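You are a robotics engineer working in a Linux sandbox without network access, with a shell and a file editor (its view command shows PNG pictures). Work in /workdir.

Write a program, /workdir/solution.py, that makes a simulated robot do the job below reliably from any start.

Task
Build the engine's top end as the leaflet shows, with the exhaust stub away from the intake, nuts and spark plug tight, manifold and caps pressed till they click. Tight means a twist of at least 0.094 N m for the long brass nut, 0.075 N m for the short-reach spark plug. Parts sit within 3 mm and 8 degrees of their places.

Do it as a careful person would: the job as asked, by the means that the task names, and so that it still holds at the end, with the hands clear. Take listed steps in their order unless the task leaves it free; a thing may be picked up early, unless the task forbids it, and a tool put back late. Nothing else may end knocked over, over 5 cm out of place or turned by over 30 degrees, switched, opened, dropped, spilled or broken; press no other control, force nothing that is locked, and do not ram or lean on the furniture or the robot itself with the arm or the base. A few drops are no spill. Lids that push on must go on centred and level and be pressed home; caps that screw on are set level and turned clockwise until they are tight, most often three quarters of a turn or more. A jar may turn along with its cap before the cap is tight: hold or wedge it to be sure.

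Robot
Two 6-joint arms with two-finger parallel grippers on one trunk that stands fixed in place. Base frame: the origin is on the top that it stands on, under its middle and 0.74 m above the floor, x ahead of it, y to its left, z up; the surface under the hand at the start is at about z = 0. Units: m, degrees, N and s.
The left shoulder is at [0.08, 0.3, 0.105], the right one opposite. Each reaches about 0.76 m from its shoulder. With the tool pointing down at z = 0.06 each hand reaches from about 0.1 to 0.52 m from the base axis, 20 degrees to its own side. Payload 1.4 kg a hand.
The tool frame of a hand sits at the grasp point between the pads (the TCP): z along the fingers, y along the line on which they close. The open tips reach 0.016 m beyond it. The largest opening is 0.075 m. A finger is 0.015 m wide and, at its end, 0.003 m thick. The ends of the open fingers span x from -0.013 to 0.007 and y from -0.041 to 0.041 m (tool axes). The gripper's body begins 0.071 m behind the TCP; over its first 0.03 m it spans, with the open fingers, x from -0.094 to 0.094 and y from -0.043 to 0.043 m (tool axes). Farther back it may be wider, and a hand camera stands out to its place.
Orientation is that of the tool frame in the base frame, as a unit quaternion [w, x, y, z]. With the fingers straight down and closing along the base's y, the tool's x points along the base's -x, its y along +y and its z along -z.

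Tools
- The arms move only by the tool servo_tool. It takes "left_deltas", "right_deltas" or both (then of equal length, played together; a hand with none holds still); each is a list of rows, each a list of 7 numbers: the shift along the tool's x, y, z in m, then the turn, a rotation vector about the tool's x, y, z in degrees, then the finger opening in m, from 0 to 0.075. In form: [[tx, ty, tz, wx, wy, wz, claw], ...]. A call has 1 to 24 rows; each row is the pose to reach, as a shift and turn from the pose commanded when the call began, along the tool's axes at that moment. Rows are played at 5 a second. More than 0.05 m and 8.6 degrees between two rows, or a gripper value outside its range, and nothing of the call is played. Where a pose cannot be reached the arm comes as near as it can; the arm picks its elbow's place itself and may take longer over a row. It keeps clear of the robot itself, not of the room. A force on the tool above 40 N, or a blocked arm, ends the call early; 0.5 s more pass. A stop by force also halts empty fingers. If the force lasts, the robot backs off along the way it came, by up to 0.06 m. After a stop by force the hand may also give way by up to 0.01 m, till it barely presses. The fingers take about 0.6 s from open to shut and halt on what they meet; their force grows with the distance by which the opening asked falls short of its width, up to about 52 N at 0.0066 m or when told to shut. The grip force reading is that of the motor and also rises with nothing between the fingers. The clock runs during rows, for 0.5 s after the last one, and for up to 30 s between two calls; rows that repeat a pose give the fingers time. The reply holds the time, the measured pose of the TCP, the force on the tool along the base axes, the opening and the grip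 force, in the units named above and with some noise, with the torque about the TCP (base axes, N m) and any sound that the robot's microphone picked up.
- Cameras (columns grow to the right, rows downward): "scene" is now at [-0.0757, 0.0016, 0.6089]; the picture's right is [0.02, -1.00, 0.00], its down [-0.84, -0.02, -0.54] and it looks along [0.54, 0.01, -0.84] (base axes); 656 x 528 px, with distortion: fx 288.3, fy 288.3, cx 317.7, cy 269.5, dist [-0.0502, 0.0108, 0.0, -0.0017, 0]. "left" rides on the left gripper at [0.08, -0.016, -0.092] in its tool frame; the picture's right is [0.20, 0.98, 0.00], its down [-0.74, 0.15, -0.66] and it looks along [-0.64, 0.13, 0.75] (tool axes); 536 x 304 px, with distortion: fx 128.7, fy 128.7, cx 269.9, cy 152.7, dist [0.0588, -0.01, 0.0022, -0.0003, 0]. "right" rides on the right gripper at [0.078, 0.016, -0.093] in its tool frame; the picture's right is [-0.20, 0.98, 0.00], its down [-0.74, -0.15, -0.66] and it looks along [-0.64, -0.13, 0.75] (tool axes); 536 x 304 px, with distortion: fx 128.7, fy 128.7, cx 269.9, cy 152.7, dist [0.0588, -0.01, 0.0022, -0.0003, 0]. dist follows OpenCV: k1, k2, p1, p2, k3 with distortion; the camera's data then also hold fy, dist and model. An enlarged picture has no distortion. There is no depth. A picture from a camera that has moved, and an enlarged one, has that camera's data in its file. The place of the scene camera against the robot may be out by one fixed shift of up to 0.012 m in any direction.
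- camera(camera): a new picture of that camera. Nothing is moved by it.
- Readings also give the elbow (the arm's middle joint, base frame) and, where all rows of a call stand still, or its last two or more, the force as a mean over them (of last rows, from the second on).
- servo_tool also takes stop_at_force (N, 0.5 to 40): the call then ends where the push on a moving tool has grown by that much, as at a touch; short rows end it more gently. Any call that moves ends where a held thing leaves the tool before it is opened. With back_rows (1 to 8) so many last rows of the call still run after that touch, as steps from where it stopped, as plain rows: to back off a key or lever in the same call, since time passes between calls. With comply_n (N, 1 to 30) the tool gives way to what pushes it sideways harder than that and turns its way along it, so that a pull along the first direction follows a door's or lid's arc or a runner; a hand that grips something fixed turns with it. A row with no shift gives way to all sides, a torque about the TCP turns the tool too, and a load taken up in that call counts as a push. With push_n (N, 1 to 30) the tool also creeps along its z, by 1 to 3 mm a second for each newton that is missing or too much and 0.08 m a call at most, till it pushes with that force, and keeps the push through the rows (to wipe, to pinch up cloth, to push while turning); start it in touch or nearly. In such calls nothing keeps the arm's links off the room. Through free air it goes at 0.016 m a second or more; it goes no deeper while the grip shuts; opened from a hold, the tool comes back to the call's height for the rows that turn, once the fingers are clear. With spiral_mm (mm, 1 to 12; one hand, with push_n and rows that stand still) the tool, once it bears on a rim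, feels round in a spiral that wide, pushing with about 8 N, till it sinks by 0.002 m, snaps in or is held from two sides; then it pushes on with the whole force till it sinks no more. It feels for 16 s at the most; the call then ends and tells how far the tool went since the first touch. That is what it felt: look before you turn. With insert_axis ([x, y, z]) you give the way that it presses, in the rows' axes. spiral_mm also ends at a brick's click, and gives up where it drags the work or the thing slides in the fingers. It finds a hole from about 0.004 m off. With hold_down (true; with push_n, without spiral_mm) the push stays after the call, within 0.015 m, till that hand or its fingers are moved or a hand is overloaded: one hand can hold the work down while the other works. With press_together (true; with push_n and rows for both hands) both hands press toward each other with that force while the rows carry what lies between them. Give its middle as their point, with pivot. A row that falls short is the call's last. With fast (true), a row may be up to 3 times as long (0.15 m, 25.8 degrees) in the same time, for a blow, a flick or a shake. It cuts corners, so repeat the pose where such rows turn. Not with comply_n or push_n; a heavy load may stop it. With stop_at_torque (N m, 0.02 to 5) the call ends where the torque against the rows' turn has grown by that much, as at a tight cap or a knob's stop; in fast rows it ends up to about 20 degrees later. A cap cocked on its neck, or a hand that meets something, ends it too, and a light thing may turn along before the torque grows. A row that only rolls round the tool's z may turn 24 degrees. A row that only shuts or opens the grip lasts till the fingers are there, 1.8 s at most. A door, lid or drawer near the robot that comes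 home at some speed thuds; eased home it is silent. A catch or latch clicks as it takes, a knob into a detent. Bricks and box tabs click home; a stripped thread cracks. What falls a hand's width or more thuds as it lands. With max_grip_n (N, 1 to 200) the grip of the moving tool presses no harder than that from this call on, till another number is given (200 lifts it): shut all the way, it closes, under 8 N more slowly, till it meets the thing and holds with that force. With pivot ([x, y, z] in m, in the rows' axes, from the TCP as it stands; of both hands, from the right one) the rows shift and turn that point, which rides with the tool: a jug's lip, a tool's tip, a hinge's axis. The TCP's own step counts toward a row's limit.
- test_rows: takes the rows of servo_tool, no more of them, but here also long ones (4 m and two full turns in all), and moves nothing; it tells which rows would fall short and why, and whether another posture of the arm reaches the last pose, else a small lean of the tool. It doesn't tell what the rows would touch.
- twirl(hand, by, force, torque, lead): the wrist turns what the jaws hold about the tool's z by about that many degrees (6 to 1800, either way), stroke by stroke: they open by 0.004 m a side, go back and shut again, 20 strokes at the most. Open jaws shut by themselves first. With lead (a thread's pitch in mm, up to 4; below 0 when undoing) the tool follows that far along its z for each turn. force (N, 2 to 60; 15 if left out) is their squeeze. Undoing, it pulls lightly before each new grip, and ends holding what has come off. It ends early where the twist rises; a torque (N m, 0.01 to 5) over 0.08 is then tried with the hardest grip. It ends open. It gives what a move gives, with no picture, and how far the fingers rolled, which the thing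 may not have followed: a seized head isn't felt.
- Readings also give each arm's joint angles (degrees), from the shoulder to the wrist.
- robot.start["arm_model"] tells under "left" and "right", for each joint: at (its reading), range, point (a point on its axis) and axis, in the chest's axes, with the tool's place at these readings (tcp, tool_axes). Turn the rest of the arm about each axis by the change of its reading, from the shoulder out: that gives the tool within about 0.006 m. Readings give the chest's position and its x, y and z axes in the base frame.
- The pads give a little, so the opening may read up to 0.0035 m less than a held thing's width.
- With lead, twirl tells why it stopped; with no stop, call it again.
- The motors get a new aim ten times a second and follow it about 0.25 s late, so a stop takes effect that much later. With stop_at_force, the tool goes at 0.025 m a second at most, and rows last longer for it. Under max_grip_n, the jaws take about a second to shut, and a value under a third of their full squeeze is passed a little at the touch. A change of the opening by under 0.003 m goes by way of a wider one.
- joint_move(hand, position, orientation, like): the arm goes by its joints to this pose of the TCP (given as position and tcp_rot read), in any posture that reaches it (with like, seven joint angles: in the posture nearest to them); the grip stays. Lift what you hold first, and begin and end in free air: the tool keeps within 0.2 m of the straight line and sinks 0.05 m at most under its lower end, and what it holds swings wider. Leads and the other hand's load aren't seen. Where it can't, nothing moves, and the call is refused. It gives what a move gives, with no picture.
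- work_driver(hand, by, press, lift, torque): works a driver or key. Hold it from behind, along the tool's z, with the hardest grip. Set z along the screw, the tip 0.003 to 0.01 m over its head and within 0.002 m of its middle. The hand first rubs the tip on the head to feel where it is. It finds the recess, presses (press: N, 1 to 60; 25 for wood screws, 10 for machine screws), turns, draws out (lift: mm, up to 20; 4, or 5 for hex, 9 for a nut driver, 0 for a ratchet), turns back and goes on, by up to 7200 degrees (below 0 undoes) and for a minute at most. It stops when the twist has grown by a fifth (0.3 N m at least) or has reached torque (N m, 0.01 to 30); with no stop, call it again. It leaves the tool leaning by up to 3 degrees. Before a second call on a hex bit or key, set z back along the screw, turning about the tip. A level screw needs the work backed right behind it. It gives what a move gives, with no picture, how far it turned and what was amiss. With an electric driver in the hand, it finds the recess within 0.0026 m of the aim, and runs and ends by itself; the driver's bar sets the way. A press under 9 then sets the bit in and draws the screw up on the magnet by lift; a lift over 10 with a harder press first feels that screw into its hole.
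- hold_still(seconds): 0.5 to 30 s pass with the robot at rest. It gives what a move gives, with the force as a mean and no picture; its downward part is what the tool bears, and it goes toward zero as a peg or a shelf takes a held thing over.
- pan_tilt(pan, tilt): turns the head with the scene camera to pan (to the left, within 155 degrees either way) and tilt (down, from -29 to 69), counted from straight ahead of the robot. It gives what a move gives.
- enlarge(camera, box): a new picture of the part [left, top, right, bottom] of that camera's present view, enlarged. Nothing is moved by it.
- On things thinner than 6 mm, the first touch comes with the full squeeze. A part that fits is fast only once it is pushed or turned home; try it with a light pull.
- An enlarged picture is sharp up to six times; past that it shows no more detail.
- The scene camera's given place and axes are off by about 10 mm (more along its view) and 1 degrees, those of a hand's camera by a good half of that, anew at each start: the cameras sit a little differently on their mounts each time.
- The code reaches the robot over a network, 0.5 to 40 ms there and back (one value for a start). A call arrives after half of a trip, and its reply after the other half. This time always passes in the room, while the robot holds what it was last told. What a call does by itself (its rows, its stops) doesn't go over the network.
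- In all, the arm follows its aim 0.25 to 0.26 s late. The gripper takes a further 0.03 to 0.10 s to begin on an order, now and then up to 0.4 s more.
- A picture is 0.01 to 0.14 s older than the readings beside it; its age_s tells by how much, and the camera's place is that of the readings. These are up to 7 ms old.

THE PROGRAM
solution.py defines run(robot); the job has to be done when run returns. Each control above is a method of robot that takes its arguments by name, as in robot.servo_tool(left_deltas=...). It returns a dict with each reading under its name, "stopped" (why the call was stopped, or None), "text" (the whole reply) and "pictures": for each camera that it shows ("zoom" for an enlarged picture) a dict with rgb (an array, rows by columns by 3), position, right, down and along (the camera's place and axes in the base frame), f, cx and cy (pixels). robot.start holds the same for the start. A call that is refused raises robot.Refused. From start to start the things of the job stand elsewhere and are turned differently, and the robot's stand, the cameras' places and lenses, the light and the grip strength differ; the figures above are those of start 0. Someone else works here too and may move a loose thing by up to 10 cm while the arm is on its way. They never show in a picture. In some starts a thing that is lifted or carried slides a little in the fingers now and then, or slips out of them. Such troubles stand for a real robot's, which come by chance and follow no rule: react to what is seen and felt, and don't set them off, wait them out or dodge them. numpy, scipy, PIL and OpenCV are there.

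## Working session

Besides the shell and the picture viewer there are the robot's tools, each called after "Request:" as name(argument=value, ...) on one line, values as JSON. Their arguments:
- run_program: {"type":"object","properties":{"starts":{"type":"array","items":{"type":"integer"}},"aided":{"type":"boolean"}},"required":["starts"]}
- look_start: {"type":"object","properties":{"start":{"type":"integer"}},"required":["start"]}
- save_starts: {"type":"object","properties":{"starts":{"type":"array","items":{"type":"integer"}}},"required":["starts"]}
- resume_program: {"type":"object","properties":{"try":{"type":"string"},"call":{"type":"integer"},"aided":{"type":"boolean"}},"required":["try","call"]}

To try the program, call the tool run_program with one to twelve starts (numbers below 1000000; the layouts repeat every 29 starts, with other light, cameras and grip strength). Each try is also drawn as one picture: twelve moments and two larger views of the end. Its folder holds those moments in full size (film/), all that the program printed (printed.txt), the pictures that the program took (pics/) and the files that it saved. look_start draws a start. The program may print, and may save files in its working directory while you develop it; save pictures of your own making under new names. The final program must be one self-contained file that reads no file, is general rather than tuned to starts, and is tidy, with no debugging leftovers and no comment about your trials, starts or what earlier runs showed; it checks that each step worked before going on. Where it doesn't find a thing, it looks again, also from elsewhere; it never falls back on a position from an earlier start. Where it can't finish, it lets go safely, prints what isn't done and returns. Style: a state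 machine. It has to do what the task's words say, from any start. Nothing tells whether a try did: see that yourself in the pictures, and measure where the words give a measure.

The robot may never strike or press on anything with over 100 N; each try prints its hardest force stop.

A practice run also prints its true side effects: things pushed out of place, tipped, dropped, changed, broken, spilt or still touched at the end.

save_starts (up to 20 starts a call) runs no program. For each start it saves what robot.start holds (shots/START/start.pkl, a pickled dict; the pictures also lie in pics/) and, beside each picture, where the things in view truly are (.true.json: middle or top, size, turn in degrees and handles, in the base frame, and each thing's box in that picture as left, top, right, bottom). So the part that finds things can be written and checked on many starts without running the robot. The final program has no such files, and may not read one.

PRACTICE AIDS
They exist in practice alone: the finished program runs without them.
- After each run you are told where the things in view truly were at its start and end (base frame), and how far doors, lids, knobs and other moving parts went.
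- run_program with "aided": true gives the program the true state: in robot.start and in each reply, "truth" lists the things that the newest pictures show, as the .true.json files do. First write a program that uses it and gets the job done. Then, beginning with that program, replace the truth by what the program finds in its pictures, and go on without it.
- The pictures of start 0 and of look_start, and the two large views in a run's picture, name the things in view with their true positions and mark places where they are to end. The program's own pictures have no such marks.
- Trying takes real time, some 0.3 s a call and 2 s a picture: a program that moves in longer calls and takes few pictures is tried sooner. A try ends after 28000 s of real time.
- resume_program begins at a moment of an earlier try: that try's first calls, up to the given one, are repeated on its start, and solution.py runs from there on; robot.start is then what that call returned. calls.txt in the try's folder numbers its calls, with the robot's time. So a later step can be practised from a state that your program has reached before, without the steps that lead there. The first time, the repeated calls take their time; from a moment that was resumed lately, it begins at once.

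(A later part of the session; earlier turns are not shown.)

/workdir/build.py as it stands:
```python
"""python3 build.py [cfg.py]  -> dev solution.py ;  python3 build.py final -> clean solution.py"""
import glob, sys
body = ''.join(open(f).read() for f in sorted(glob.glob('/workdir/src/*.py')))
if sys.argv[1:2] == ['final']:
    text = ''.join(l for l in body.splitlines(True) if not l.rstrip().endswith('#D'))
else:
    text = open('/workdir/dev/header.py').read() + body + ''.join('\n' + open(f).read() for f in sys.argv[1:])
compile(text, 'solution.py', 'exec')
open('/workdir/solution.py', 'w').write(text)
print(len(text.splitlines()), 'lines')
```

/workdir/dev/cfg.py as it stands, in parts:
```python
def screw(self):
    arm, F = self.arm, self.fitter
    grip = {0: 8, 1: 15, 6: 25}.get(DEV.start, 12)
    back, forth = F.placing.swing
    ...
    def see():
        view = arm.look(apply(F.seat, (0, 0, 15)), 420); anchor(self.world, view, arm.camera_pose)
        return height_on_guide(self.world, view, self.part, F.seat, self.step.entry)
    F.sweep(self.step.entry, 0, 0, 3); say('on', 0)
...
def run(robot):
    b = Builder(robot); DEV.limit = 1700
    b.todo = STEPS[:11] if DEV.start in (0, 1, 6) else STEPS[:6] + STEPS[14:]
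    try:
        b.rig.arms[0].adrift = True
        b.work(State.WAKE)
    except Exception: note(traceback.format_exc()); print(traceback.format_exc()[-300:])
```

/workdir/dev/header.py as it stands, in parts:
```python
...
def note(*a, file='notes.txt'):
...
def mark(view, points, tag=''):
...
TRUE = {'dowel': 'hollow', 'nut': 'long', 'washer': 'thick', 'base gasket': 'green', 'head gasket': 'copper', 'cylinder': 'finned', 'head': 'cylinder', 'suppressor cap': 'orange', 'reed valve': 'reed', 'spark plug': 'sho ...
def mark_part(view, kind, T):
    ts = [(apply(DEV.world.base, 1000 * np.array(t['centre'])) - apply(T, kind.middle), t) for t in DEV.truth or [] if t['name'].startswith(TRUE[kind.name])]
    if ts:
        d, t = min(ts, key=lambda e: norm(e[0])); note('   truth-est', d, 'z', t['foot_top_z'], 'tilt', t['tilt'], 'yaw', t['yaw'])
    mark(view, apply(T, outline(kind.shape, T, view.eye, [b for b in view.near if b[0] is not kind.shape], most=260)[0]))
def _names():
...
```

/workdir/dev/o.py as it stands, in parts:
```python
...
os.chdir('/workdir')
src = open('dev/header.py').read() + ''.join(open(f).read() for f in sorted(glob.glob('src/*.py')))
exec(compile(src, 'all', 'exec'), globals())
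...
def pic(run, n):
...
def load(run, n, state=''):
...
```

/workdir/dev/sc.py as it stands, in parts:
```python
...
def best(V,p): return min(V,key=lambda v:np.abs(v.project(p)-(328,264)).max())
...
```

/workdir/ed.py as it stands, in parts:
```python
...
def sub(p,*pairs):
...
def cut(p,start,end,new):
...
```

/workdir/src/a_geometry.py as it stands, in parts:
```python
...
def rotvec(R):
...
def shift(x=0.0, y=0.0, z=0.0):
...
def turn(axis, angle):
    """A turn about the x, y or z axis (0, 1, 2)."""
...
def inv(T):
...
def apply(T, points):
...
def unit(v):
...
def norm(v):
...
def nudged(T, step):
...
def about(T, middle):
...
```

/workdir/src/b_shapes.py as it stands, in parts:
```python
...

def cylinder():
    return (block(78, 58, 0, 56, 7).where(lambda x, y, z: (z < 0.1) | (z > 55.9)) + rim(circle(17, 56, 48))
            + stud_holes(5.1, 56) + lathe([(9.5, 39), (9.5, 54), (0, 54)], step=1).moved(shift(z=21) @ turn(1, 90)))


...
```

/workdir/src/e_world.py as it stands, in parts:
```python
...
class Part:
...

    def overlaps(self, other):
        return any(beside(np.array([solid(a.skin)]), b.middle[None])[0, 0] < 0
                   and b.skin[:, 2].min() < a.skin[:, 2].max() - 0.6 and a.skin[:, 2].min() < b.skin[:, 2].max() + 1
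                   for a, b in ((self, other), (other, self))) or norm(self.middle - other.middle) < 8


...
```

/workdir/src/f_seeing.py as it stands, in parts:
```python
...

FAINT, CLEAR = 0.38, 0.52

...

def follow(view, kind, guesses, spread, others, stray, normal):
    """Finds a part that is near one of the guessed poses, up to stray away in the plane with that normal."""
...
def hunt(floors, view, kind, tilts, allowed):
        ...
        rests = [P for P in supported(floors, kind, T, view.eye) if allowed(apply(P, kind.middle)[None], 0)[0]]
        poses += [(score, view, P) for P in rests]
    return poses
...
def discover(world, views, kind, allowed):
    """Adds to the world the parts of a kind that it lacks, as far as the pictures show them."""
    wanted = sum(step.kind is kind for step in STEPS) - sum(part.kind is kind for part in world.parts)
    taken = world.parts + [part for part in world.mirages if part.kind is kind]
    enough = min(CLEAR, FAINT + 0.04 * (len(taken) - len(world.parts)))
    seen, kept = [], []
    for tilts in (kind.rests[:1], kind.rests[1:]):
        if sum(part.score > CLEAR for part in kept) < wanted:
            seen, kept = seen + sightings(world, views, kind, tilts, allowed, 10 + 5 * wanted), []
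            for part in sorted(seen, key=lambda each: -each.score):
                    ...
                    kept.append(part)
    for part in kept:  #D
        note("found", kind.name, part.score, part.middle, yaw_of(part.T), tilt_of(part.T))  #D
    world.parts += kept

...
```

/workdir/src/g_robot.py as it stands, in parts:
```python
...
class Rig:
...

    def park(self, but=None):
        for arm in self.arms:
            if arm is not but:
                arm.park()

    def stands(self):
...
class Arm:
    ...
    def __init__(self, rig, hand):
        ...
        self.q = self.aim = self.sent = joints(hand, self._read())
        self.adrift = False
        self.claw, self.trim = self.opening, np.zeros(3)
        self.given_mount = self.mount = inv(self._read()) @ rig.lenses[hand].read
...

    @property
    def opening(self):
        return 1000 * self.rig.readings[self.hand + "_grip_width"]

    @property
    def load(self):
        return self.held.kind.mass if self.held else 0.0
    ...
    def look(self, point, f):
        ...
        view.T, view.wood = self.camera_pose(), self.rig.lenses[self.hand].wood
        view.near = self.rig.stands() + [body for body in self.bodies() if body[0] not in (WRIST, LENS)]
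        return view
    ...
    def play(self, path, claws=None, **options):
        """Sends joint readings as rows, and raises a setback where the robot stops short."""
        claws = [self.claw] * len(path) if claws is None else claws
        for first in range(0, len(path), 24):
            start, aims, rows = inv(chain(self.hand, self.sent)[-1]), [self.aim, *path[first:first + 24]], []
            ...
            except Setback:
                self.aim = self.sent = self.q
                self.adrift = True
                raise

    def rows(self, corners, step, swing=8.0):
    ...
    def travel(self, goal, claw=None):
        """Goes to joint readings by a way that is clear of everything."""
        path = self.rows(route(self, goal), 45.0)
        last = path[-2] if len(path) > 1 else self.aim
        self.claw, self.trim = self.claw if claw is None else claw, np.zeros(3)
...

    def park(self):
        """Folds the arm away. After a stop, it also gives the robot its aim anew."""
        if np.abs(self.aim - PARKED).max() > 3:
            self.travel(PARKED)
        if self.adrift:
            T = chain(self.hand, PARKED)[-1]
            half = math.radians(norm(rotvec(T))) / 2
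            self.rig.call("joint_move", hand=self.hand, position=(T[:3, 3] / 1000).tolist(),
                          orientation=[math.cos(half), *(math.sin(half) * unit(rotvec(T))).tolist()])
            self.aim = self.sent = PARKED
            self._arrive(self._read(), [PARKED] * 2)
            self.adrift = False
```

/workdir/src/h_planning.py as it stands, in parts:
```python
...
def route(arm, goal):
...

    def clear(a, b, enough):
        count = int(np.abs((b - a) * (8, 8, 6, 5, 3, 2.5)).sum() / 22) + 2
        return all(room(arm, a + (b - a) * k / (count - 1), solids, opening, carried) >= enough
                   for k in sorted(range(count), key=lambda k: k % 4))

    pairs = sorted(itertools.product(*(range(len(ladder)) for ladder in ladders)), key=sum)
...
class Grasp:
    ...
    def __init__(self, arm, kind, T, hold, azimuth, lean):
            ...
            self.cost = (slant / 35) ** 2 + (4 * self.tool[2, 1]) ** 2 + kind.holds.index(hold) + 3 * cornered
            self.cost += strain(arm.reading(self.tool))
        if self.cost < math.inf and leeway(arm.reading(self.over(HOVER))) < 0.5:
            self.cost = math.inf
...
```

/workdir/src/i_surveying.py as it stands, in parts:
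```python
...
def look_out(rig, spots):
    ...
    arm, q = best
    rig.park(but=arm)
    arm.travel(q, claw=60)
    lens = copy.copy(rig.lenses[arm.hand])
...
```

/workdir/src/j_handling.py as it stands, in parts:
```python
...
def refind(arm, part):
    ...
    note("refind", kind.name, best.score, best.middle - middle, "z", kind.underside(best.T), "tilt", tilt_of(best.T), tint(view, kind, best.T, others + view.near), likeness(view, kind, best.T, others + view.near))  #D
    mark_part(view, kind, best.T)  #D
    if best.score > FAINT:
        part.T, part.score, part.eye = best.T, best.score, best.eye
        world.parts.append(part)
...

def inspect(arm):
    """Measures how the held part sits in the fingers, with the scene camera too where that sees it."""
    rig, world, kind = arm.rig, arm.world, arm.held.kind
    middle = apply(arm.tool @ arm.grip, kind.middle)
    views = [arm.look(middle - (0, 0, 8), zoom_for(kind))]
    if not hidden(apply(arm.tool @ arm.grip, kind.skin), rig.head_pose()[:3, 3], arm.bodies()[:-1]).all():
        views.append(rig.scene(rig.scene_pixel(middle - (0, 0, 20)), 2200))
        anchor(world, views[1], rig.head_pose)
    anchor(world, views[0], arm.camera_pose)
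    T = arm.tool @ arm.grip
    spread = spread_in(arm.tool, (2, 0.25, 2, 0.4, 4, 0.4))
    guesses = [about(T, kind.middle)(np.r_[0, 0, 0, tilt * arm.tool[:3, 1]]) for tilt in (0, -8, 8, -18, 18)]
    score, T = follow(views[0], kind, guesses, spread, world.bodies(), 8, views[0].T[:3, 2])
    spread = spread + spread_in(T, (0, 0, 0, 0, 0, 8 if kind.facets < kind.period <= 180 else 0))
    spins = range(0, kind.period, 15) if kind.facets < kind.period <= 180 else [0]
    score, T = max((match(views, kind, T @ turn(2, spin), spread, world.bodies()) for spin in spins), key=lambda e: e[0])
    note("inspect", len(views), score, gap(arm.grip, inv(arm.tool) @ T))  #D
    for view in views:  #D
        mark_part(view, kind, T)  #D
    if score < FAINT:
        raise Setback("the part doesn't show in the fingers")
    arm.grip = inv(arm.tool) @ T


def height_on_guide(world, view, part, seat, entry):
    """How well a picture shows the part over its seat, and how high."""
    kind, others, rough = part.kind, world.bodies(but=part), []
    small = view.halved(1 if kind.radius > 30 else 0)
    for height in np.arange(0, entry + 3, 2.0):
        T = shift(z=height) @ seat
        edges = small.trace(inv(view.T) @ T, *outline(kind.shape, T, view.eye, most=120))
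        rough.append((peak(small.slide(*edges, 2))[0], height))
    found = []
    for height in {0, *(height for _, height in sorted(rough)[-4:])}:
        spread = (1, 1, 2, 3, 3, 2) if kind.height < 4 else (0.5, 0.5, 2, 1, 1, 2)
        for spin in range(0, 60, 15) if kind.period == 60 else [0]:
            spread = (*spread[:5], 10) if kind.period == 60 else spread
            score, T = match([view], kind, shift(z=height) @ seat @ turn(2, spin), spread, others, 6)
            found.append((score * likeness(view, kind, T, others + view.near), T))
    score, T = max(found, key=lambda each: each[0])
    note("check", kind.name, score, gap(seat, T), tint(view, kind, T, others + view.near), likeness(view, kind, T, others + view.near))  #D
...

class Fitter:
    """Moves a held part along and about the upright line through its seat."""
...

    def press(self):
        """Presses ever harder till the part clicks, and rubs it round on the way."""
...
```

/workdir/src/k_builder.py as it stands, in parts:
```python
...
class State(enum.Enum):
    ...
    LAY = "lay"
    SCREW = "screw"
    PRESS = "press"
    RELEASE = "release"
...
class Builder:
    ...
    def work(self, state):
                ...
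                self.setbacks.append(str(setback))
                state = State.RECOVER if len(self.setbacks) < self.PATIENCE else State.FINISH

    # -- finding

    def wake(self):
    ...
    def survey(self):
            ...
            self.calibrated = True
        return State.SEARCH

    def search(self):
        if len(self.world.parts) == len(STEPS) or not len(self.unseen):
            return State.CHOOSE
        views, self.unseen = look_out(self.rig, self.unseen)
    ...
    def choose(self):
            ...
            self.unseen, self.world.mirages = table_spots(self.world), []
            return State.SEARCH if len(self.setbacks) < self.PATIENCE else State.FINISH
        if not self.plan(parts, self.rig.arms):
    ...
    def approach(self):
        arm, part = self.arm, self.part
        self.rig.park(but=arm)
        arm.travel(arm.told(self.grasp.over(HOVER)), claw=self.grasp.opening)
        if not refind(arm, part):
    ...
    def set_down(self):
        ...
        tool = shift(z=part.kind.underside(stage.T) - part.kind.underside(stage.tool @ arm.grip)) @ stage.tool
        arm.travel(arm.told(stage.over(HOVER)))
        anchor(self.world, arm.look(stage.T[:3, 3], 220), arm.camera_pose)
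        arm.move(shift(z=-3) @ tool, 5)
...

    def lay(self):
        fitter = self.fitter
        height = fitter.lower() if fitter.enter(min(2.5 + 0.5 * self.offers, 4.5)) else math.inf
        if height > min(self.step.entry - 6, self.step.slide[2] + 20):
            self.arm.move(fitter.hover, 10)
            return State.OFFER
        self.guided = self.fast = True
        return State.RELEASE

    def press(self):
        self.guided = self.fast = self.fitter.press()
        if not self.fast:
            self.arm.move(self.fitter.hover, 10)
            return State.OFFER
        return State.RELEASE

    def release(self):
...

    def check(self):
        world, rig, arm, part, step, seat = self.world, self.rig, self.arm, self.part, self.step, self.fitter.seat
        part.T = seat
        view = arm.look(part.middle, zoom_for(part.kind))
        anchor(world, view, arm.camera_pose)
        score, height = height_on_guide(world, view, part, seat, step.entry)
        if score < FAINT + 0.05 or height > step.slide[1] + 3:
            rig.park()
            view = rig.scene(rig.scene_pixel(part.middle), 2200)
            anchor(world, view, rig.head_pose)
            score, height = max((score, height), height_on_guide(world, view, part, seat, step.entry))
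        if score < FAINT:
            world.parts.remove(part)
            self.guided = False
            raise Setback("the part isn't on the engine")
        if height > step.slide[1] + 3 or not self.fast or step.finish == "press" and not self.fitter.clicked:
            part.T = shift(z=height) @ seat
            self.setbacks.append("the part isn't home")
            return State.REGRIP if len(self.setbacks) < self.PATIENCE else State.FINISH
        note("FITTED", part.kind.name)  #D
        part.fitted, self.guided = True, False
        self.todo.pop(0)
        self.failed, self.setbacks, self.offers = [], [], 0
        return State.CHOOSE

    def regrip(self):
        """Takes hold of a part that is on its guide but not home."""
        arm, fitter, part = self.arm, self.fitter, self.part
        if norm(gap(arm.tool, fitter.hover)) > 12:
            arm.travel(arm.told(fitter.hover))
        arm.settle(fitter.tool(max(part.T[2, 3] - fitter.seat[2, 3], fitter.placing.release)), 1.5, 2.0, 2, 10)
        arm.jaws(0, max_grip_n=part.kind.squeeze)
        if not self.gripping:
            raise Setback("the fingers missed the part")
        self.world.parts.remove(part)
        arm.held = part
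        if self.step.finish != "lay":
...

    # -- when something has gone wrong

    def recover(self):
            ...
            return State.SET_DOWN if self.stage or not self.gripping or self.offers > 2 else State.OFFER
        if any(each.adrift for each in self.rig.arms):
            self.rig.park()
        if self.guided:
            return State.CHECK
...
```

```bash
cd /workdir; cat > tmp/t.py <<'EOF'
exec(open('/workdir/dev/o.py').read())
b=load('012_12',271,'APPROACH'); w=b.world; w.parts=[]
pts=np.array([(x,y,z) for x in (-35,35) for y in (-90,40) for z in (40,140,240)],float)
for arm in b.rig.arms:
    s=SIDE[arm.hand]; res=[]
    for x,y,z,az,lean in itertools.product((-20,20,60,100),(230,260),(140,170),(20,30,40,50,60),(15,30,45)):
        T=shift(x,s*y-20,z)@turn(2,-s*az)@turn(1,-lean)@DOWN
        lens=copy.copy(b.rig.lenses[arm.hand]); lens.T=T@arm.given_mount; lens.near=[(fingers(20),T),(WRIST,T)]
        local=apply(inv(lens.T),pts)
        ok=lens.shows(lens.pixels(local),20)&~hidden(pts,lens.eye,lens.near)
        if not ok.all(): continue
        lee=[]
        for bx,by in itertools.product((261,311),(-45,106)):
            w.calibration=Calibration(bx,by); q=arm.reading(T)
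            lee.append(min(leeway(q),room(arm,q,w.furniture(),20)) if q is not None else -99)
        res.append((round(min(lee)),x,y,z,az,lean,lens.eye.round(),unit(local)[:,2].min().round(2),(s*apply(T,hand_skin(20))[:,1]).min().round()))
    for r in sorted([r for r in res if r[0]>=15],key=lambda r:-r[7])[:16]: print(arm.hand,r)
EOF
python3 tmp/t.py
```

```text
left (16, 20, 230, 170, 50, 45, array([-71., 292., 181.]), np.float64(0.71), np.float64(167.0))
left (21, 20, 230, 140, 50, 45, array([-71., 292., 151.]), np.float64(0.7), np.float64(167.0))
left (17, 20, 260, 140, 50, 45, array([-71., 322., 151.]), np.float64(0.7), np.float64(197.0))
left (17, -20, 230, 140, 40, 45, array([-123.,  275.,  151.]), np.float64(0.68), np.float64(164.0))
left (20, 60, 230, 140, 60, 45, array([-15., 306., 151.]), np.float64(0.68), np.float64(171.0))
left (21, 20, 230, 170, 40, 45, array([-83., 275., 181.]), np.float64(0.62), np.float64(164.0))
left (17, 20, 260, 140, 50, 30, array([-66., 316., 182.]), np.float64(0.62), np.float64(177.0))
left (17, 60, 260, 170, 50, 45, array([-31., 322., 181.]), np.float64(0.62), np.float64(197.0))
left (19, 20, 260, 170, 40, 45, array([-83., 305., 181.]), np.float64(0.61), np.float64(194.0))
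left (21, 60, 230, 170, 50, 45, array([-31., 292., 181.]), np.float64(0.61), np.float64(167.0))
left (15, 60, 260, 140, 60, 30, array([-12., 330., 182.]), np.float64(0.61), np.float64(178.0))
left (21, 20, 230, 140, 40, 45, array([-83., 275., 151.]), np.float64(0.6), np.float64(164.0))
left (21, 20, 260, 140, 40, 45, array([-83., 305., 151.]), np.float64(0.6), np.float64(194.0))
left (21, 60, 260, 140, 50, 45, array([-31., 322., 151.]), np.float64(0.6), np.float64(197.0))
left (17, 100, 230, 170, 60, 45, array([ 25., 306., 181.]), np.float64(0.6), np.float64(171.0))
left (19, 100, 260, 140, 60, 45, array([ 25., 336., 151.]), np.float64(0.6), np.float64(201.0))
right (20, 20, 230, 170, 50, 45, array([ -70., -332.,  181.]), np.float64(0.71), np.float64(207.0))
right (19, -20, 230, 170, 40, 45, array([-123., -315.,  181.]), np.float64(0.7), np.float64(204.0))
right (21, 20, 230, 140, 50, 45, array([ -70., -332.,  151.]), np.float64(0.7), np.float64(207.0))
right (21, 20, 260, 140, 50, 45, array([ -70., -362.,  151.]), np.float64(0.7), np.float64(237.0))
right (18, 60, 230, 170, 60, 45, array([ -15., -347.,  181.]), np.float64(0.69), np.float64(211.0))
right (18, 60, 260, 140, 60, 45, array([ -15., -377.,  151.]), np.float64(0.69), np.float64(241.0))
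right (20, -20, 230, 140, 40, 45, array([-123., -315.,  151.]), np.float64(0.68), np.float64(204.0))
right (19, -20, 260, 140, 40, 45, array([-123., -345.,  151.]), np.float64(0.67), np.float64(234.0))
right (21, 60, 230, 140, 60, 45, array([ -15., -347.,  151.]), np.float64(0.67), np.float64(211.0))
right (15, -20, 230, 170, 40, 30, array([-118., -311.,  212.]), np.float64(0.64), np.float64(187.0))
right (21, 20, 230, 170, 40, 45, array([ -83., -315.,  181.]), np.float64(0.62), np.float64(204.0))
right (21, 20, 260, 170, 40, 45, array([ -83., -345.,  181.]), np.float64(0.62), np.float64(234.0))
right (21, 60, 260, 170, 50, 45, array([ -30., -362.,  181.]), np.float64(0.62), np.float64(237.0))
right (16, 100, 260, 170, 60, 45, array([  25., -377.,  181.]), np.float64(0.62), np.float64(241.0))
right (21, 60, 230, 170, 50, 45, array([ -30., -332.,  181.]), np.float64(0.61), np.float64(207.0))
right (18, 60, 260, 140, 60, 30, array([ -11., -371.,  182.]), np.float64(0.61), np.float64(218.0))
```

```bash
cd /workdir; cat ed.py; cat > tmp/e.py <<'EOF'
from ed import *
# resync, watcher
sub('g',('''    def park(self, but=None):
        for arm in self.arms:
            if arm is not but:
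                arm.park()
''','''    def park(self):
        for arm in self.arms:
            arm.park()

    def onlookers(self, arm, point, reach):
        """Pictures of what is within reach of a point of the engine from the scene camera and from the idle hand."""
        views = [self.scene(self.scene_pixel(point), 2200)]
        anchor(self.world, views[0], self.head_pose)
        arm.other.watch()
        views.append(arm.other.look(point, 38000 / reach))
        return views
'''),
('''    @property
    def opening(self):''','''    @property
    def other(self):
        return next(arm for arm in self.rig.arms if arm is not self)

    @property
    def opening(self):'''),
('''        self.adrift = False
        self.claw,''','''        self.adrift = self.watching = False
        self.claw,'''),
('''        view.near = self.rig.stands() + [body for body in self.bodies() if body[0] not in (WRIST, LENS)]''',
'''        own = [body for body in self.bodies() if body[0] not in (WRIST, LENS)]
        view.near = self.rig.stands() + self.other.bodies() + own'''),
('''        claws = [self.claw] * len(path) if claws is None else claws
''','''        claws, self.watching = [self.claw] * len(path) if claws is None else claws, False
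'''),
('''                self.aim = self.sent = self.q
                self.adrift = True
                raise
''','''                self.steady()
                raise

    def steady(self):
        """Tells the robot to stay where it is, so that what it aims at is known again after a stop."""
        self.aim = self.sent = self.q
        T = chain(self.hand, self.q)[-1]
        half = math.radians(norm(rotvec(T))) / 2
        try:
            self.rig.call("joint_move", hand=self.hand, position=(T[:3, 3] / 1000).tolist(),
                          orientation=[math.cos(half), *(math.sin(half) * unit(rotvec(T))).tolist()])
            self._arrive(self._read(), [self.aim] * 2)
            self.adrift = False
        except Setback as setback:
            note("not steadied", setback)  #D
            self.adrift = True
'''),
('''        path = self.rows(route(self, goal), 45.0)
''','''        if self.adrift:
            self.steady()
        path = self.rows(route(self, goal), 45.0)
'''),
('''            self.adrift = True
            raise Setback("the arm didn't''','''            self.steady()
            raise Setback("the arm didn't'''))
s=open('src/g_robot.py').read(); i=s.index('    def park(self):\n        """Folds')
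open('src/g_robot.py','w').write(s[:i]+'''    def park(self):
        if np.abs(self.aim - PARKED).max() > 3:
            self.travel(PARKED)

    def make_way(self, point):
        """Folds the arm away, unless it is watching the engine from well beside that point."""
        if not self.watching or SIDE[self.hand] * (self.tool[1, 3] - point[1]) < 190:
            self.park()

    def watch(self):
        """Holds the camera beside the engine."""
        if not self.watching:
            side = SIDE[self.hand]
            self.travel(self.told(shift(40, 240 * side - 20, 170) @ turn(2, -50 * side) @ turn(1, -45) @ DOWN), 20)
            anchor(self.world, self.look((0, -15, 90), 330), self.camera_pose)
            self.watching = True
''')
sub('i',('    rig.park(but=arm)\n','    arm.other.park()\n'))
sub('h',('''    def clear(a, b, enough):
        count = int(np.abs((b - a) * (8, 8, 6, 5, 3, 2.5)).sum() / 22) + 2
        return all(room(arm, a + (b - a) * k / (count - 1), solids, opening, carried) >= enough
                   for k in sorted(range(count), key=lambda k: k % 4))
''','''    others, sizes = balls(arm.other, arm.other.frames(arm.other.q))
    others, sizes = np.r_[others, apply(arm.other.tool, [(-10, 0, -25)])], np.r_[sizes, 45]

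    def spare(q):
        middles, radii = balls(arm, arm.frames(q))
        apart = np.linalg.norm(middles[:, None] - others, axis=2) - radii[:, None] - sizes
        return min(apart.min() - 15, room(arm, q, solids, opening, carried))

    def clear(a, b, enough):
        count = int(np.abs((b - a) * (8, 8, 6, 5, 3, 2.5)).sum() / 22) + 2
        return all(spare(a + (b - a) * k / (count - 1)) >= enough for k in sorted(range(count), key=lambda k: k % 4))
'''),
('''            self.cost += strain(arm.reading(self.tool))
''','''            across = -SIDE[arm.hand] * (self.tool[1, 3] - arm.world.base[1, 3])
            self.cost += strain(arm.reading(self.tool)) + (max(0.0, across - 80) / 40) ** 2
'''))
# the stub
sub('b',('''def cylinder():
    return (block(78, 58, 0, 56, 7).where(lambda x, y, z: (z < 0.1) | (z > 55.9)) + rim(circle(17, 56, 48))
            + stud_holes(5.1, 56) + lathe([(9.5, 39), (9.5, 54), (0, 54)], step=1).moved(shift(z=21) @ turn(1, 90)))
''','''STUB = lathe([(9.5, 39), (9.5, 54), (0, 54)], step=1).moved(shift(z=21) @ turn(1, 90))


def cylinder():
    return (block(78, 58, 0, 56, 7).where(lambda x, y, z: (z < 0.1) | (z > 55.9)) + rim(circle(17, 56, 48))
            + stud_holes(5.1, 56) + STUB)
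'''))
sub('f',('''def follow(view''','''def facing_right(views, kind, T, others, bias):
    """T, or T turned by half a turn if the cylinder's stub shows better so, by more than the bias."""
    def evidence(P):
        total = 0.0
        for view in views:
            screens = others + [(kind.shape, P)] + [body for body in view.near if body[0] is not kind.shape]
            points, along = outline(STUB, P, view.eye, screens)
            if len(points) > 10:
                fit = Fit([(view, points, along, lambda x: inv(view.T) @ nudged(P, x))], [0.5] * 3 + [0.1] * 3, 3)
                total += (fit.score - 0.33) * fit.count
        return total

    if kind is CYLINDER:  #D
        note("stub", evidence(T), evidence(T @ turn(2, 180)), yaw_of(T))  #D
    return T @ turn(2, 180) if kind is CYLINDER and evidence(T @ turn(2, 180)) > evidence(T) + bias else T


def follow(view'''),
('''    """Adds to the world the parts of a kind that it lacks, as far as the pictures show them."""
''','''    """Adds to the world the parts of a kind that it lacks or is unsure of, as far as the pictures show them."""
    seen, kept = [part for part in world.loose(kind) if part.score < CLEAR], []
    world.parts = [part for part in world.parts if part not in seen]
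'''),
('''    seen, kept = [], []
    for tilts''','''    for tilts'''),
('''    for part in kept:  #D
        note("found"''','''    for part in kept:
        part.T = facing_right(views, kind, part.T, world.bodies(), 0)
        note("found"'''),
('FAINT, CLEAR = 0.38, 0.52','FAINT, CLEAR = 0.38, 0.56'),
('enough = min(CLEAR, FAINT','enough = min(0.5, FAINT'))
cut('j','def inspect(arm):','class Fitter:','''def inspect(arm):
    """Measures how the held part sits in the fingers."""
    world, kind = arm.world, arm.held.kind
    middle = apply(arm.tool @ arm.grip, kind.middle)
    views = arm.rig.onlookers(arm, middle - (0, 0, 15), kind.radius + 20)
    views.append(arm.look(middle - (0, 0, 8), zoom_for(kind)))
    anchor(world, views[-1], arm.camera_pose)
    T = arm.tool @ arm.grip
    spread = spread_in(arm.tool, (2, 0.25, 2, 0.4, 4, 0.4))
    guesses = [about(T, kind.middle)(np.r_[0, 0, 0, tilt * arm.tool[:3, 1]]) for tilt in (0, -8, 8, -18, 18)]
    guesses = [T, follow(views[-1], kind, guesses, spread, world.bodies(), 8, views[-1].T[:3, 2])[1]]
    guesses += [shift(*depth * unit(middle - views[-1].eye)) @ guesses[1] for depth in (-4, 4)]
    spins = range(0, kind.period, 15) if kind.facets < kind.period <= 180 else [0]
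    spread = spread + spread_in(T, (0, 0, 0, 0, 0, 8 if len(spins) > 1 else 0))
    score, T = max((match(views, kind, guess, spread, world.bodies(), 7) for guess in guesses), key=lambda e: e[0])
    score, T = max((match(views, kind, T @ turn(2, spin), spread, world.bodies()) for spin in spins), key=lambda e: e[0])
    note("inspect", score, [match([view], kind, T, spread / 99, world.bodies())[0] for view in views], gap(arm.grip, inv(arm.tool) @ T))  #D
    mark_part(views, kind, T)  #D
    if score < FAINT - 0.05:
        raise Setback("the part doesn't show in the fingers")
    arm.grip = inv(arm.tool) @ facing_right(views, kind, T, world.bodies(), 10)


def height_on_guide(world, views, part, seat, entry):
    """How well the pictures show the part over its seat, and how high."""
    kind, others, heights = part.kind, world.bodies(but=part), np.arange(0, entry + 3, 1.5)
    rough = np.zeros(len(heights))
    for (k, height), view in itertools.product(enumerate(heights), views):
        T, small = shift(z=height) @ seat, view.halved(1 if kind.radius > 30 else 0)
        points, along = outline(kind.shape, T, view.eye, others + view.near, 120)
        if len(points):
            rough[k] += len(points) * peak(small.slide(*small.trace(inv(view.T) @ T, points, along), 2))[0]
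    spread = (1, 1, 2, 3, 3, 2) if kind.height < 4 else (0.5, 0.5, 2, 1, 1, 10 if kind.period == 60 else 2)
    found = []
    for height, spin in itertools.product({0, *heights[np.argsort(rough)[-3:]]}, (0, 20, 40) if kind.period == 60 else [0]):
        score, T = match(views, kind, shift(z=height) @ seat @ turn(2, spin), spread, others, 6)
        found.append((score * max(likeness(view, kind, T, others + view.near) for view in views), T))
    score, T = max(found, key=lambda each: each[0])
    note("check", kind.name, score, [match([view], kind, T, [0.1] * 6, others)[0] for view in views], gap(seat, T), "home", found[0][0])  #D
    mark_part(views, kind, T)  #D
    return score, T[2, 3] - seat[2, 3]


''')
sub('j',('''    mark_part(view, kind, best.T)  #D
    if best.score > FAINT:
''','''    mark_part([view], kind, best.T)  #D
    if best.score > FAINT:
        if kind is CYLINDER and best.T[:3, 0] @ part.T[:3, 0] < 0:
            best.T = best.T @ turn(2, 180)
        best.T = facing_right([view], kind, best.T, others, 10)
'''))
sub('k',('''                state = State.RECOVER if len(self.setbacks) < self.PATIENCE else State.FINISH
''','''                state = State.RECOVER
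            if len(self.setbacks) >= self.PATIENCE and state is not State.DONE:
                state = State.FINISH
'''),
('''        if len(self.world.parts) == len(STEPS) or not len(self.unseen):
''','''        doubtful = self.setbacks and all(part.score < CLEAR for part in self.world.loose(self.step.kind))
        if len(self.world.parts) == len(STEPS) and not doubtful or not len(self.unseen):
'''),
("return State.SEARCH if len(self.setbacks) < self.PATIENCE else State.FINISH","return State.SEARCH"),
("        self.rig.park(but=arm)\n","        arm.other.make_way(part.middle)\n"),
('''        arm.travel(arm.told(stage.over(HOVER)))
''','''        arm.other.make_way(stage.T[:3, 3])
        arm.travel(arm.told(stage.over(HOVER)))
'''),
('''        if any(each.adrift for each in self.rig.arms):
            self.rig.park()
''',''))
cut('k','    def check(self):','    # -- when something','''    def check(self):
        world, arm, part, step, seat = self.world, self.arm, self.part, self.step, self.fitter.seat
        part.T = seat
        views = self.rig.onlookers(arm, part.middle + (0, 0, step.entry / 2), part.kind.radius + step.entry / 2)
        views.append(arm.look(part.middle, zoom_for(part.kind)))
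        anchor(world, views[-1], arm.camera_pose)
        score, height = height_on_guide(world, views, part, seat, step.entry)
        if score < FAINT - 0.05:
            world.parts.remove(part)
            self.guided = False
            raise Setback("the part isn't on the engine")
        if height > 2.5 or not self.fast or step.finish == "press" and not self.fitter.clicked:
            part.T = shift(z=height) @ seat
            self.setbacks.append("the part isn't home")
            return State.REGRIP
        note("FITTED", part.kind.name)  #D
        part.fitted, self.guided = True, False
        self.todo.pop(0)
        self.failed, self.setbacks, self.offers = [], [], 0
        return State.CHOOSE

    def regrip(self):
        """Takes hold of a part that is on its guide but not home."""
        arm, fitter, part = self.arm, self.fitter, self.part
        if norm(gap(arm.tool, fitter.hover)) > 12:
            arm.travel(arm.told(fitter.hover))
        height = part.T[2, 3] - fitter.seat[2, 3]
        arm.settle(fitter.tool(max(height, fitter.placing.release)), 1.5, 2.0, 2, 10)
        arm.jaws(0, max_grip_n=part.kind.squeeze)
        if not self.gripping:
            raise Setback("the fingers missed the part")
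        self.world.parts.remove(part)
        arm.held = part
        return State.SLIDE if self.step.finish == "lay" and height < self.step.entry - 3 else State(self.step.finish)

''')
cut('k','    def lay(self):','    def press(self):','''    def lay(self):
        self.guided = self.fitter.enter(min(2.5 + 0.5 * self.offers, 4.5))
        if self.guided:
            return State.SLIDE
        self.arm.move(self.fitter.hover, 10)
        return State.OFFER

    def slide(self):
        fitter = self.fitter
        self.guided = self.fast = fitter.lower() < min(self.step.entry - 6, self.step.slide[2] + 20)
        if self.guided:
            return State.RELEASE
        self.arm.move(fitter.hover, 10)
        return State.OFFER

''')
sub('k',('    SCREW = "screw"\n','    SLIDE = "slide"\n    SCREW = "screw"\n'),
("height > 2.5 or not self.fast","height > step.slide[1] + 2.5 or not self.fast"))
s=open('dev/header.py').read()
s=s.replace("def mark_part(view, kind, T):","def mark_part(views, kind, T):").replace("    mark(view, apply(T, outline(kind.shape, T, view.eye, [b","    for view in views: mark(view, apply(T, outline(kind.shape, T, view.eye, [b")
s=s.replace("and v}","and v and k != 'stops so far' and not k.startswith('stopped in')}")
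s=s.replace("'z', t['foot_top_z']","'z', 1000 * np.array(t['foot_top_z'])")
open('dev/header.py','w').write(s)
s=open('dev/cfg.py').read()
s=s.replace("""        view = arm.look(apply(F.seat, (0, 0, 15)), 420); anchor(self.world, view, arm.camera_pose)
        return height_on_guide(self.world, view, self.part""","""        held, arm.held = arm.held, None
        views = [arm.other.look(apply(F.seat, (0, 0, 15)), 770), arm.look(apply(F.seat, (0, 0, 15)), 420)]; anchor(self.world, views[1], arm.camera_pose)
        arm.held = held
        return height_on_guide(self.world, views, self.part""").replace("        b.rig.arms[0].adrift = True\n","").replace("(0, 1, 6) else","(0, 1, 6, 2, 8) else").replace("{0: 8, 1: 15, 6: 25}","{0: 8, 1: 15, 6: 25, 2: 12, 8: 18}")
open('dev/cfg.py','w').write(s)
EOF
PYTHONPATH=. python3 tmp/e.py; python3 build.py dev/cfg.py; python3 dev/names.py; cat > tmp/t.py <<'EOF'
exec(open('/workdir/dev/o.py').read())
b=load('012_1',43,'SEARCH'); w=b.world; w.parts=[]
vs=[pic('012_start1',n) for n in range(24,36)]
for v in vs: v.T=b.rig.head_pose(); v.near=b.rig.stands()+[x for a in b.rig.arms for x in a.bodies()]
t=time.time()
for kind in KINDS: discover(w,vs,kind,open_ground(w))
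print(time.time()-t,len(w.parts))
for a in b.rig.arms:
    side=SIDE[a.hand]
    print(route(a,a.told(shift(40, 240 * side - 20, 170) @ turn(2, -50 * side) @ turn(1, -45) @ DOWN)))
EOF
python3 tmp/t.py
```

```text
import glob
def path(p): return glob.glob('/workdir/src/'+p+'*.py')[0] if len(p)==1 else '/workdir/'+p
def sub(p,*pairs):
    p=path(p); s=open(p).read()
    for a,b in pairs:
        assert s.count(a)==1,(p,a,s.count(a)); s=s.replace(a,b)
    open(p,'w').write(s)
def cut(p,start,end,new):
    p=path(p); s=open(p).read(); assert s.count(start)==1,(start,s.count(start))
    a=s.index(start); b=len(s) if end is None else s.index(end,a+1)
    open(p,'w').write(s[:a]+new+s[b:])
2325 lines
undefined set()
unused ['ENGINE', 'LAY', 'PRESS', 'SCREW', '__add__', '__init__', '__radd__', 'align', 'approach', 'check', 'choose', 'extra', 'io', 'lay', 'marks', 'offer', 'persistent_id', 'persistent_load', 'regrip', 'restore', 'survey', 'take', 'wake']
43 0s stub 16.10 104.20 57.11
43 0s found cylinder 0.80 [118.0 -107.0 28.0] -122.89 0.30
43 0s found head 0.76 [128.5 90.3 11.9] 138.18 0.14
43 0s found base gasket 0.87 [-50.6 177.4 13.9] 90.33 0.85
43 0s found head gasket 0.81 [-21.4 277.1 12.4] 82.37 10.30
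43 0s found manifold 0.68 [87.5 -476.2 17.0] 0.64 0.06
43 0s found red cap 0.80 [-27.9 -487.6 5.84] 0.55 0.09
43 0s found suppressor cap 0.83 [-14.2 -344.7 30.5] 0.25 0.03
43 0s found spark plug 0.52 [-36.7 -226.6 42.9] 65.04 0.19
43 0s found reed valve 0.67 [140.1 -229.7 17.5] 86.09 0.07
43 0s found nut 0.74 [24.9 -463.5 9.01] 20.12 0.02
43 0s found nut 0.74 [-186.7 -134.1 9.00] 40.67 0.12
43 0s found nut 0.73 [20.3 -243.7 18.0] 72.85 0.02
43 0s found nut 0.73 [-49.5 -282.7 18.0] 60.17 0.02
43 0s found washer 0.70 [4.10 198.0 10.5] -1.06 0.04
43 0s found washer 0.62 [35.2 206.7 18.5] 1.06 0.03
43 0s found washer 0.60 [35.0 254.8 18.5] 1.24 0.02
43 0s found washer 0.47 [40.6 211.3 10.5] 0.22 0.01
43 0s found dowel 0.64 [-163.1 -275.2 9.49] -6.22 0.04
43 0s found dowel 0.59 [-105.9 -157.6 9.46] -7.02 0.15
14.057677030563354 19
[array([ 24.8, -15.2,  22.7,  71. , -44. ,  68.9])]
[array([ 24.6, -27. ,  32.8,  40.4,  15.9, -19.2])]
```

```bash
cd /workdir; cat > tmp/e.py <<'EOF'
from ed import *
sub('e',('''    def overlaps(self, other):
        return any(''','''    def overlaps(self, other):
        """Whether the two can't both be there, or are one part seen at two depths."""
        if self.kind is other.kind and norm(np.cross(other.middle - self.middle, unit(self.eye - self.middle))) < 6:
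            return True
        return any('''))
EOF
PYTHONPATH=. python3 tmp/e.py; cat > tmp/t.py <<'EOF'
exec(open('/workdir/dev/o.py').read())
b=load('012_1',43,'SEARCH'); w=b.world; w.parts=[p for p in w.parts if p.kind not in (WASHER,DOWEL)]
vs=[pic('012_start1',n) for n in range(24,36)]
for v in vs: v.T=b.rig.head_pose(); v.near=b.rig.stands()+[x for a in b.rig.arms for x in a.bodies()]
for p in sightings(w,vs,WASHER,(0,),open_ground(w),30): print('%.2f'%p.score,p.middle,end=';')
print()
v=vs[4];T=WASHER.resting(35,305,17,0,0); print(follow(v,WASHER,[T],looseness(WASHER,T),w.bodies(),8,np.array([0,0,1.])))
v.near=[];print(follow(v,WASHER,[T],looseness(WASHER,T),w.bodies(),8,np.array([0,0,1.])))
EOF
python3 tmp/t.py
```

```text
0.26 [-182.1 -135.     1.4];0.25 [-182.2 -135.1    1.4];0.00 [140.3 131.5   1.5];0.00 [140.1 131.6   1.5];0.00 [140.1 131.3   1.5];0.00 [139.9 131.2   1.5];0.26 [-182.2 -135.     1.4];0.26 [-182.1 -135.     1.4];0.60 [ 35.  254.8  18.5];0.47 [ 40.6 260.   10.5];0.00 [  57.6 -232.5   10.5];0.60 [ 35.1 254.9  18.5];0.44 [ 40.7 260.2  10.5];0.60 [ 35.2 206.8  18.5];0.45 [ 40.8 211.3  10.5];0.00 [  57.5 -232.5   10.5];0.62 [ 35.  206.8  18.5];0.47 [ 40.6 211.3  10.5];0.70 [  4.1 198.   10.5];0.66 [  4.1 198.   10.5];0.67 [  4.1 198.   10.5];0.00 [ -41.2 -287.3   10.5];0.66 [  4.  198.   10.5];0.00 [112.  100.5   1.5];0.62 [ 35.2 206.7  18.5];0.46 [ 40.9 211.3  10.5];0.00 [ -41.1 -287.8   10.5];0.00 [  30.3 -247.8   10.5];0.00 [ -41.6 -287.5   10.5];0.30 [-51.   57.5   9.5];
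(0.5910184285092759, array([[  1. ,   0. ,  -0. ,  35. ],
       [ -0. ,   1. ,  -0. , 302.9],
       [  0. ,   0. ,   1. ,  17. ],
       [  0. ,   0. ,   0. ,   1. ]]))
(0.5910184285092759, array([[  1. ,   0. ,  -0. ,  35. ],
       [ -0. ,   1. ,  -0. , 302.9],
       [  0. ,   0. ,   1. ,  17. ],
       [  0. ,   0. ,   0. ,   1. ]]))
```

```bash
cd /workdir; cat > tmp/e.py <<'EOF'
from ed import *
sub('f',("poses += [(score, view, P) for P in rests]","poses += [(score * likeness(view, kind, P, []), view, P) for P in rests]"),("10 + 5 * wanted","12 + 12 * wanted"))
EOF
PYTHONPATH=. python3 tmp/e.py; python3 tmp/t.py | cut -c1-900 | head -1; python3 build.py dev/cfg.py
```

```text
0.00 [140.3 131.5   1.5];0.00 [140.1 131.6   1.5];0.00 [140.1 131.3   1.5];0.00 [139.9 131.2   1.5];0.60 [ 35.  254.8  18.5];0.47 [ 40.6 260.   10.5];0.60 [ 35.1 254.9  18.5];0.44 [ 40.7 260.2  10.5];0.60 [ 35.2 206.8  18.5];0.45 [ 40.8 211.3  10.5];0.62 [ 35.  206.8  18.5];0.47 [ 40.6 211.3  10.5];0.70 [  4.1 198.   10.5];0.66 [  4.1 198.   10.5];0.67 [  4.1 198.   10.5];0.66 [  4.  198.   10.5];0.00 [112.  100.5   1.5];0.62 [ 35.2 206.7  18.5];0.46 [ 40.9 211.3  10.5];0.30 [-51.   57.5   9.5];0.32 [-51.1  57.9   9.5];0.33 [ -50.7 -111.1    9.5];0.32 [ -50.8 -111.2    9.5];0.00 [  57.6 -232.5   10.5];0.23 [ 21.4 -25.6  85.5];0.00 [ 81.5 -12.4   1.5];0.59 [ 34.9 302.9  18.5];0.42 [ 40.6 308.9  10.5];0.29 [-19.6  26.   85.5];0.00 [28.9 46.1  9.5];
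2328 lines
```

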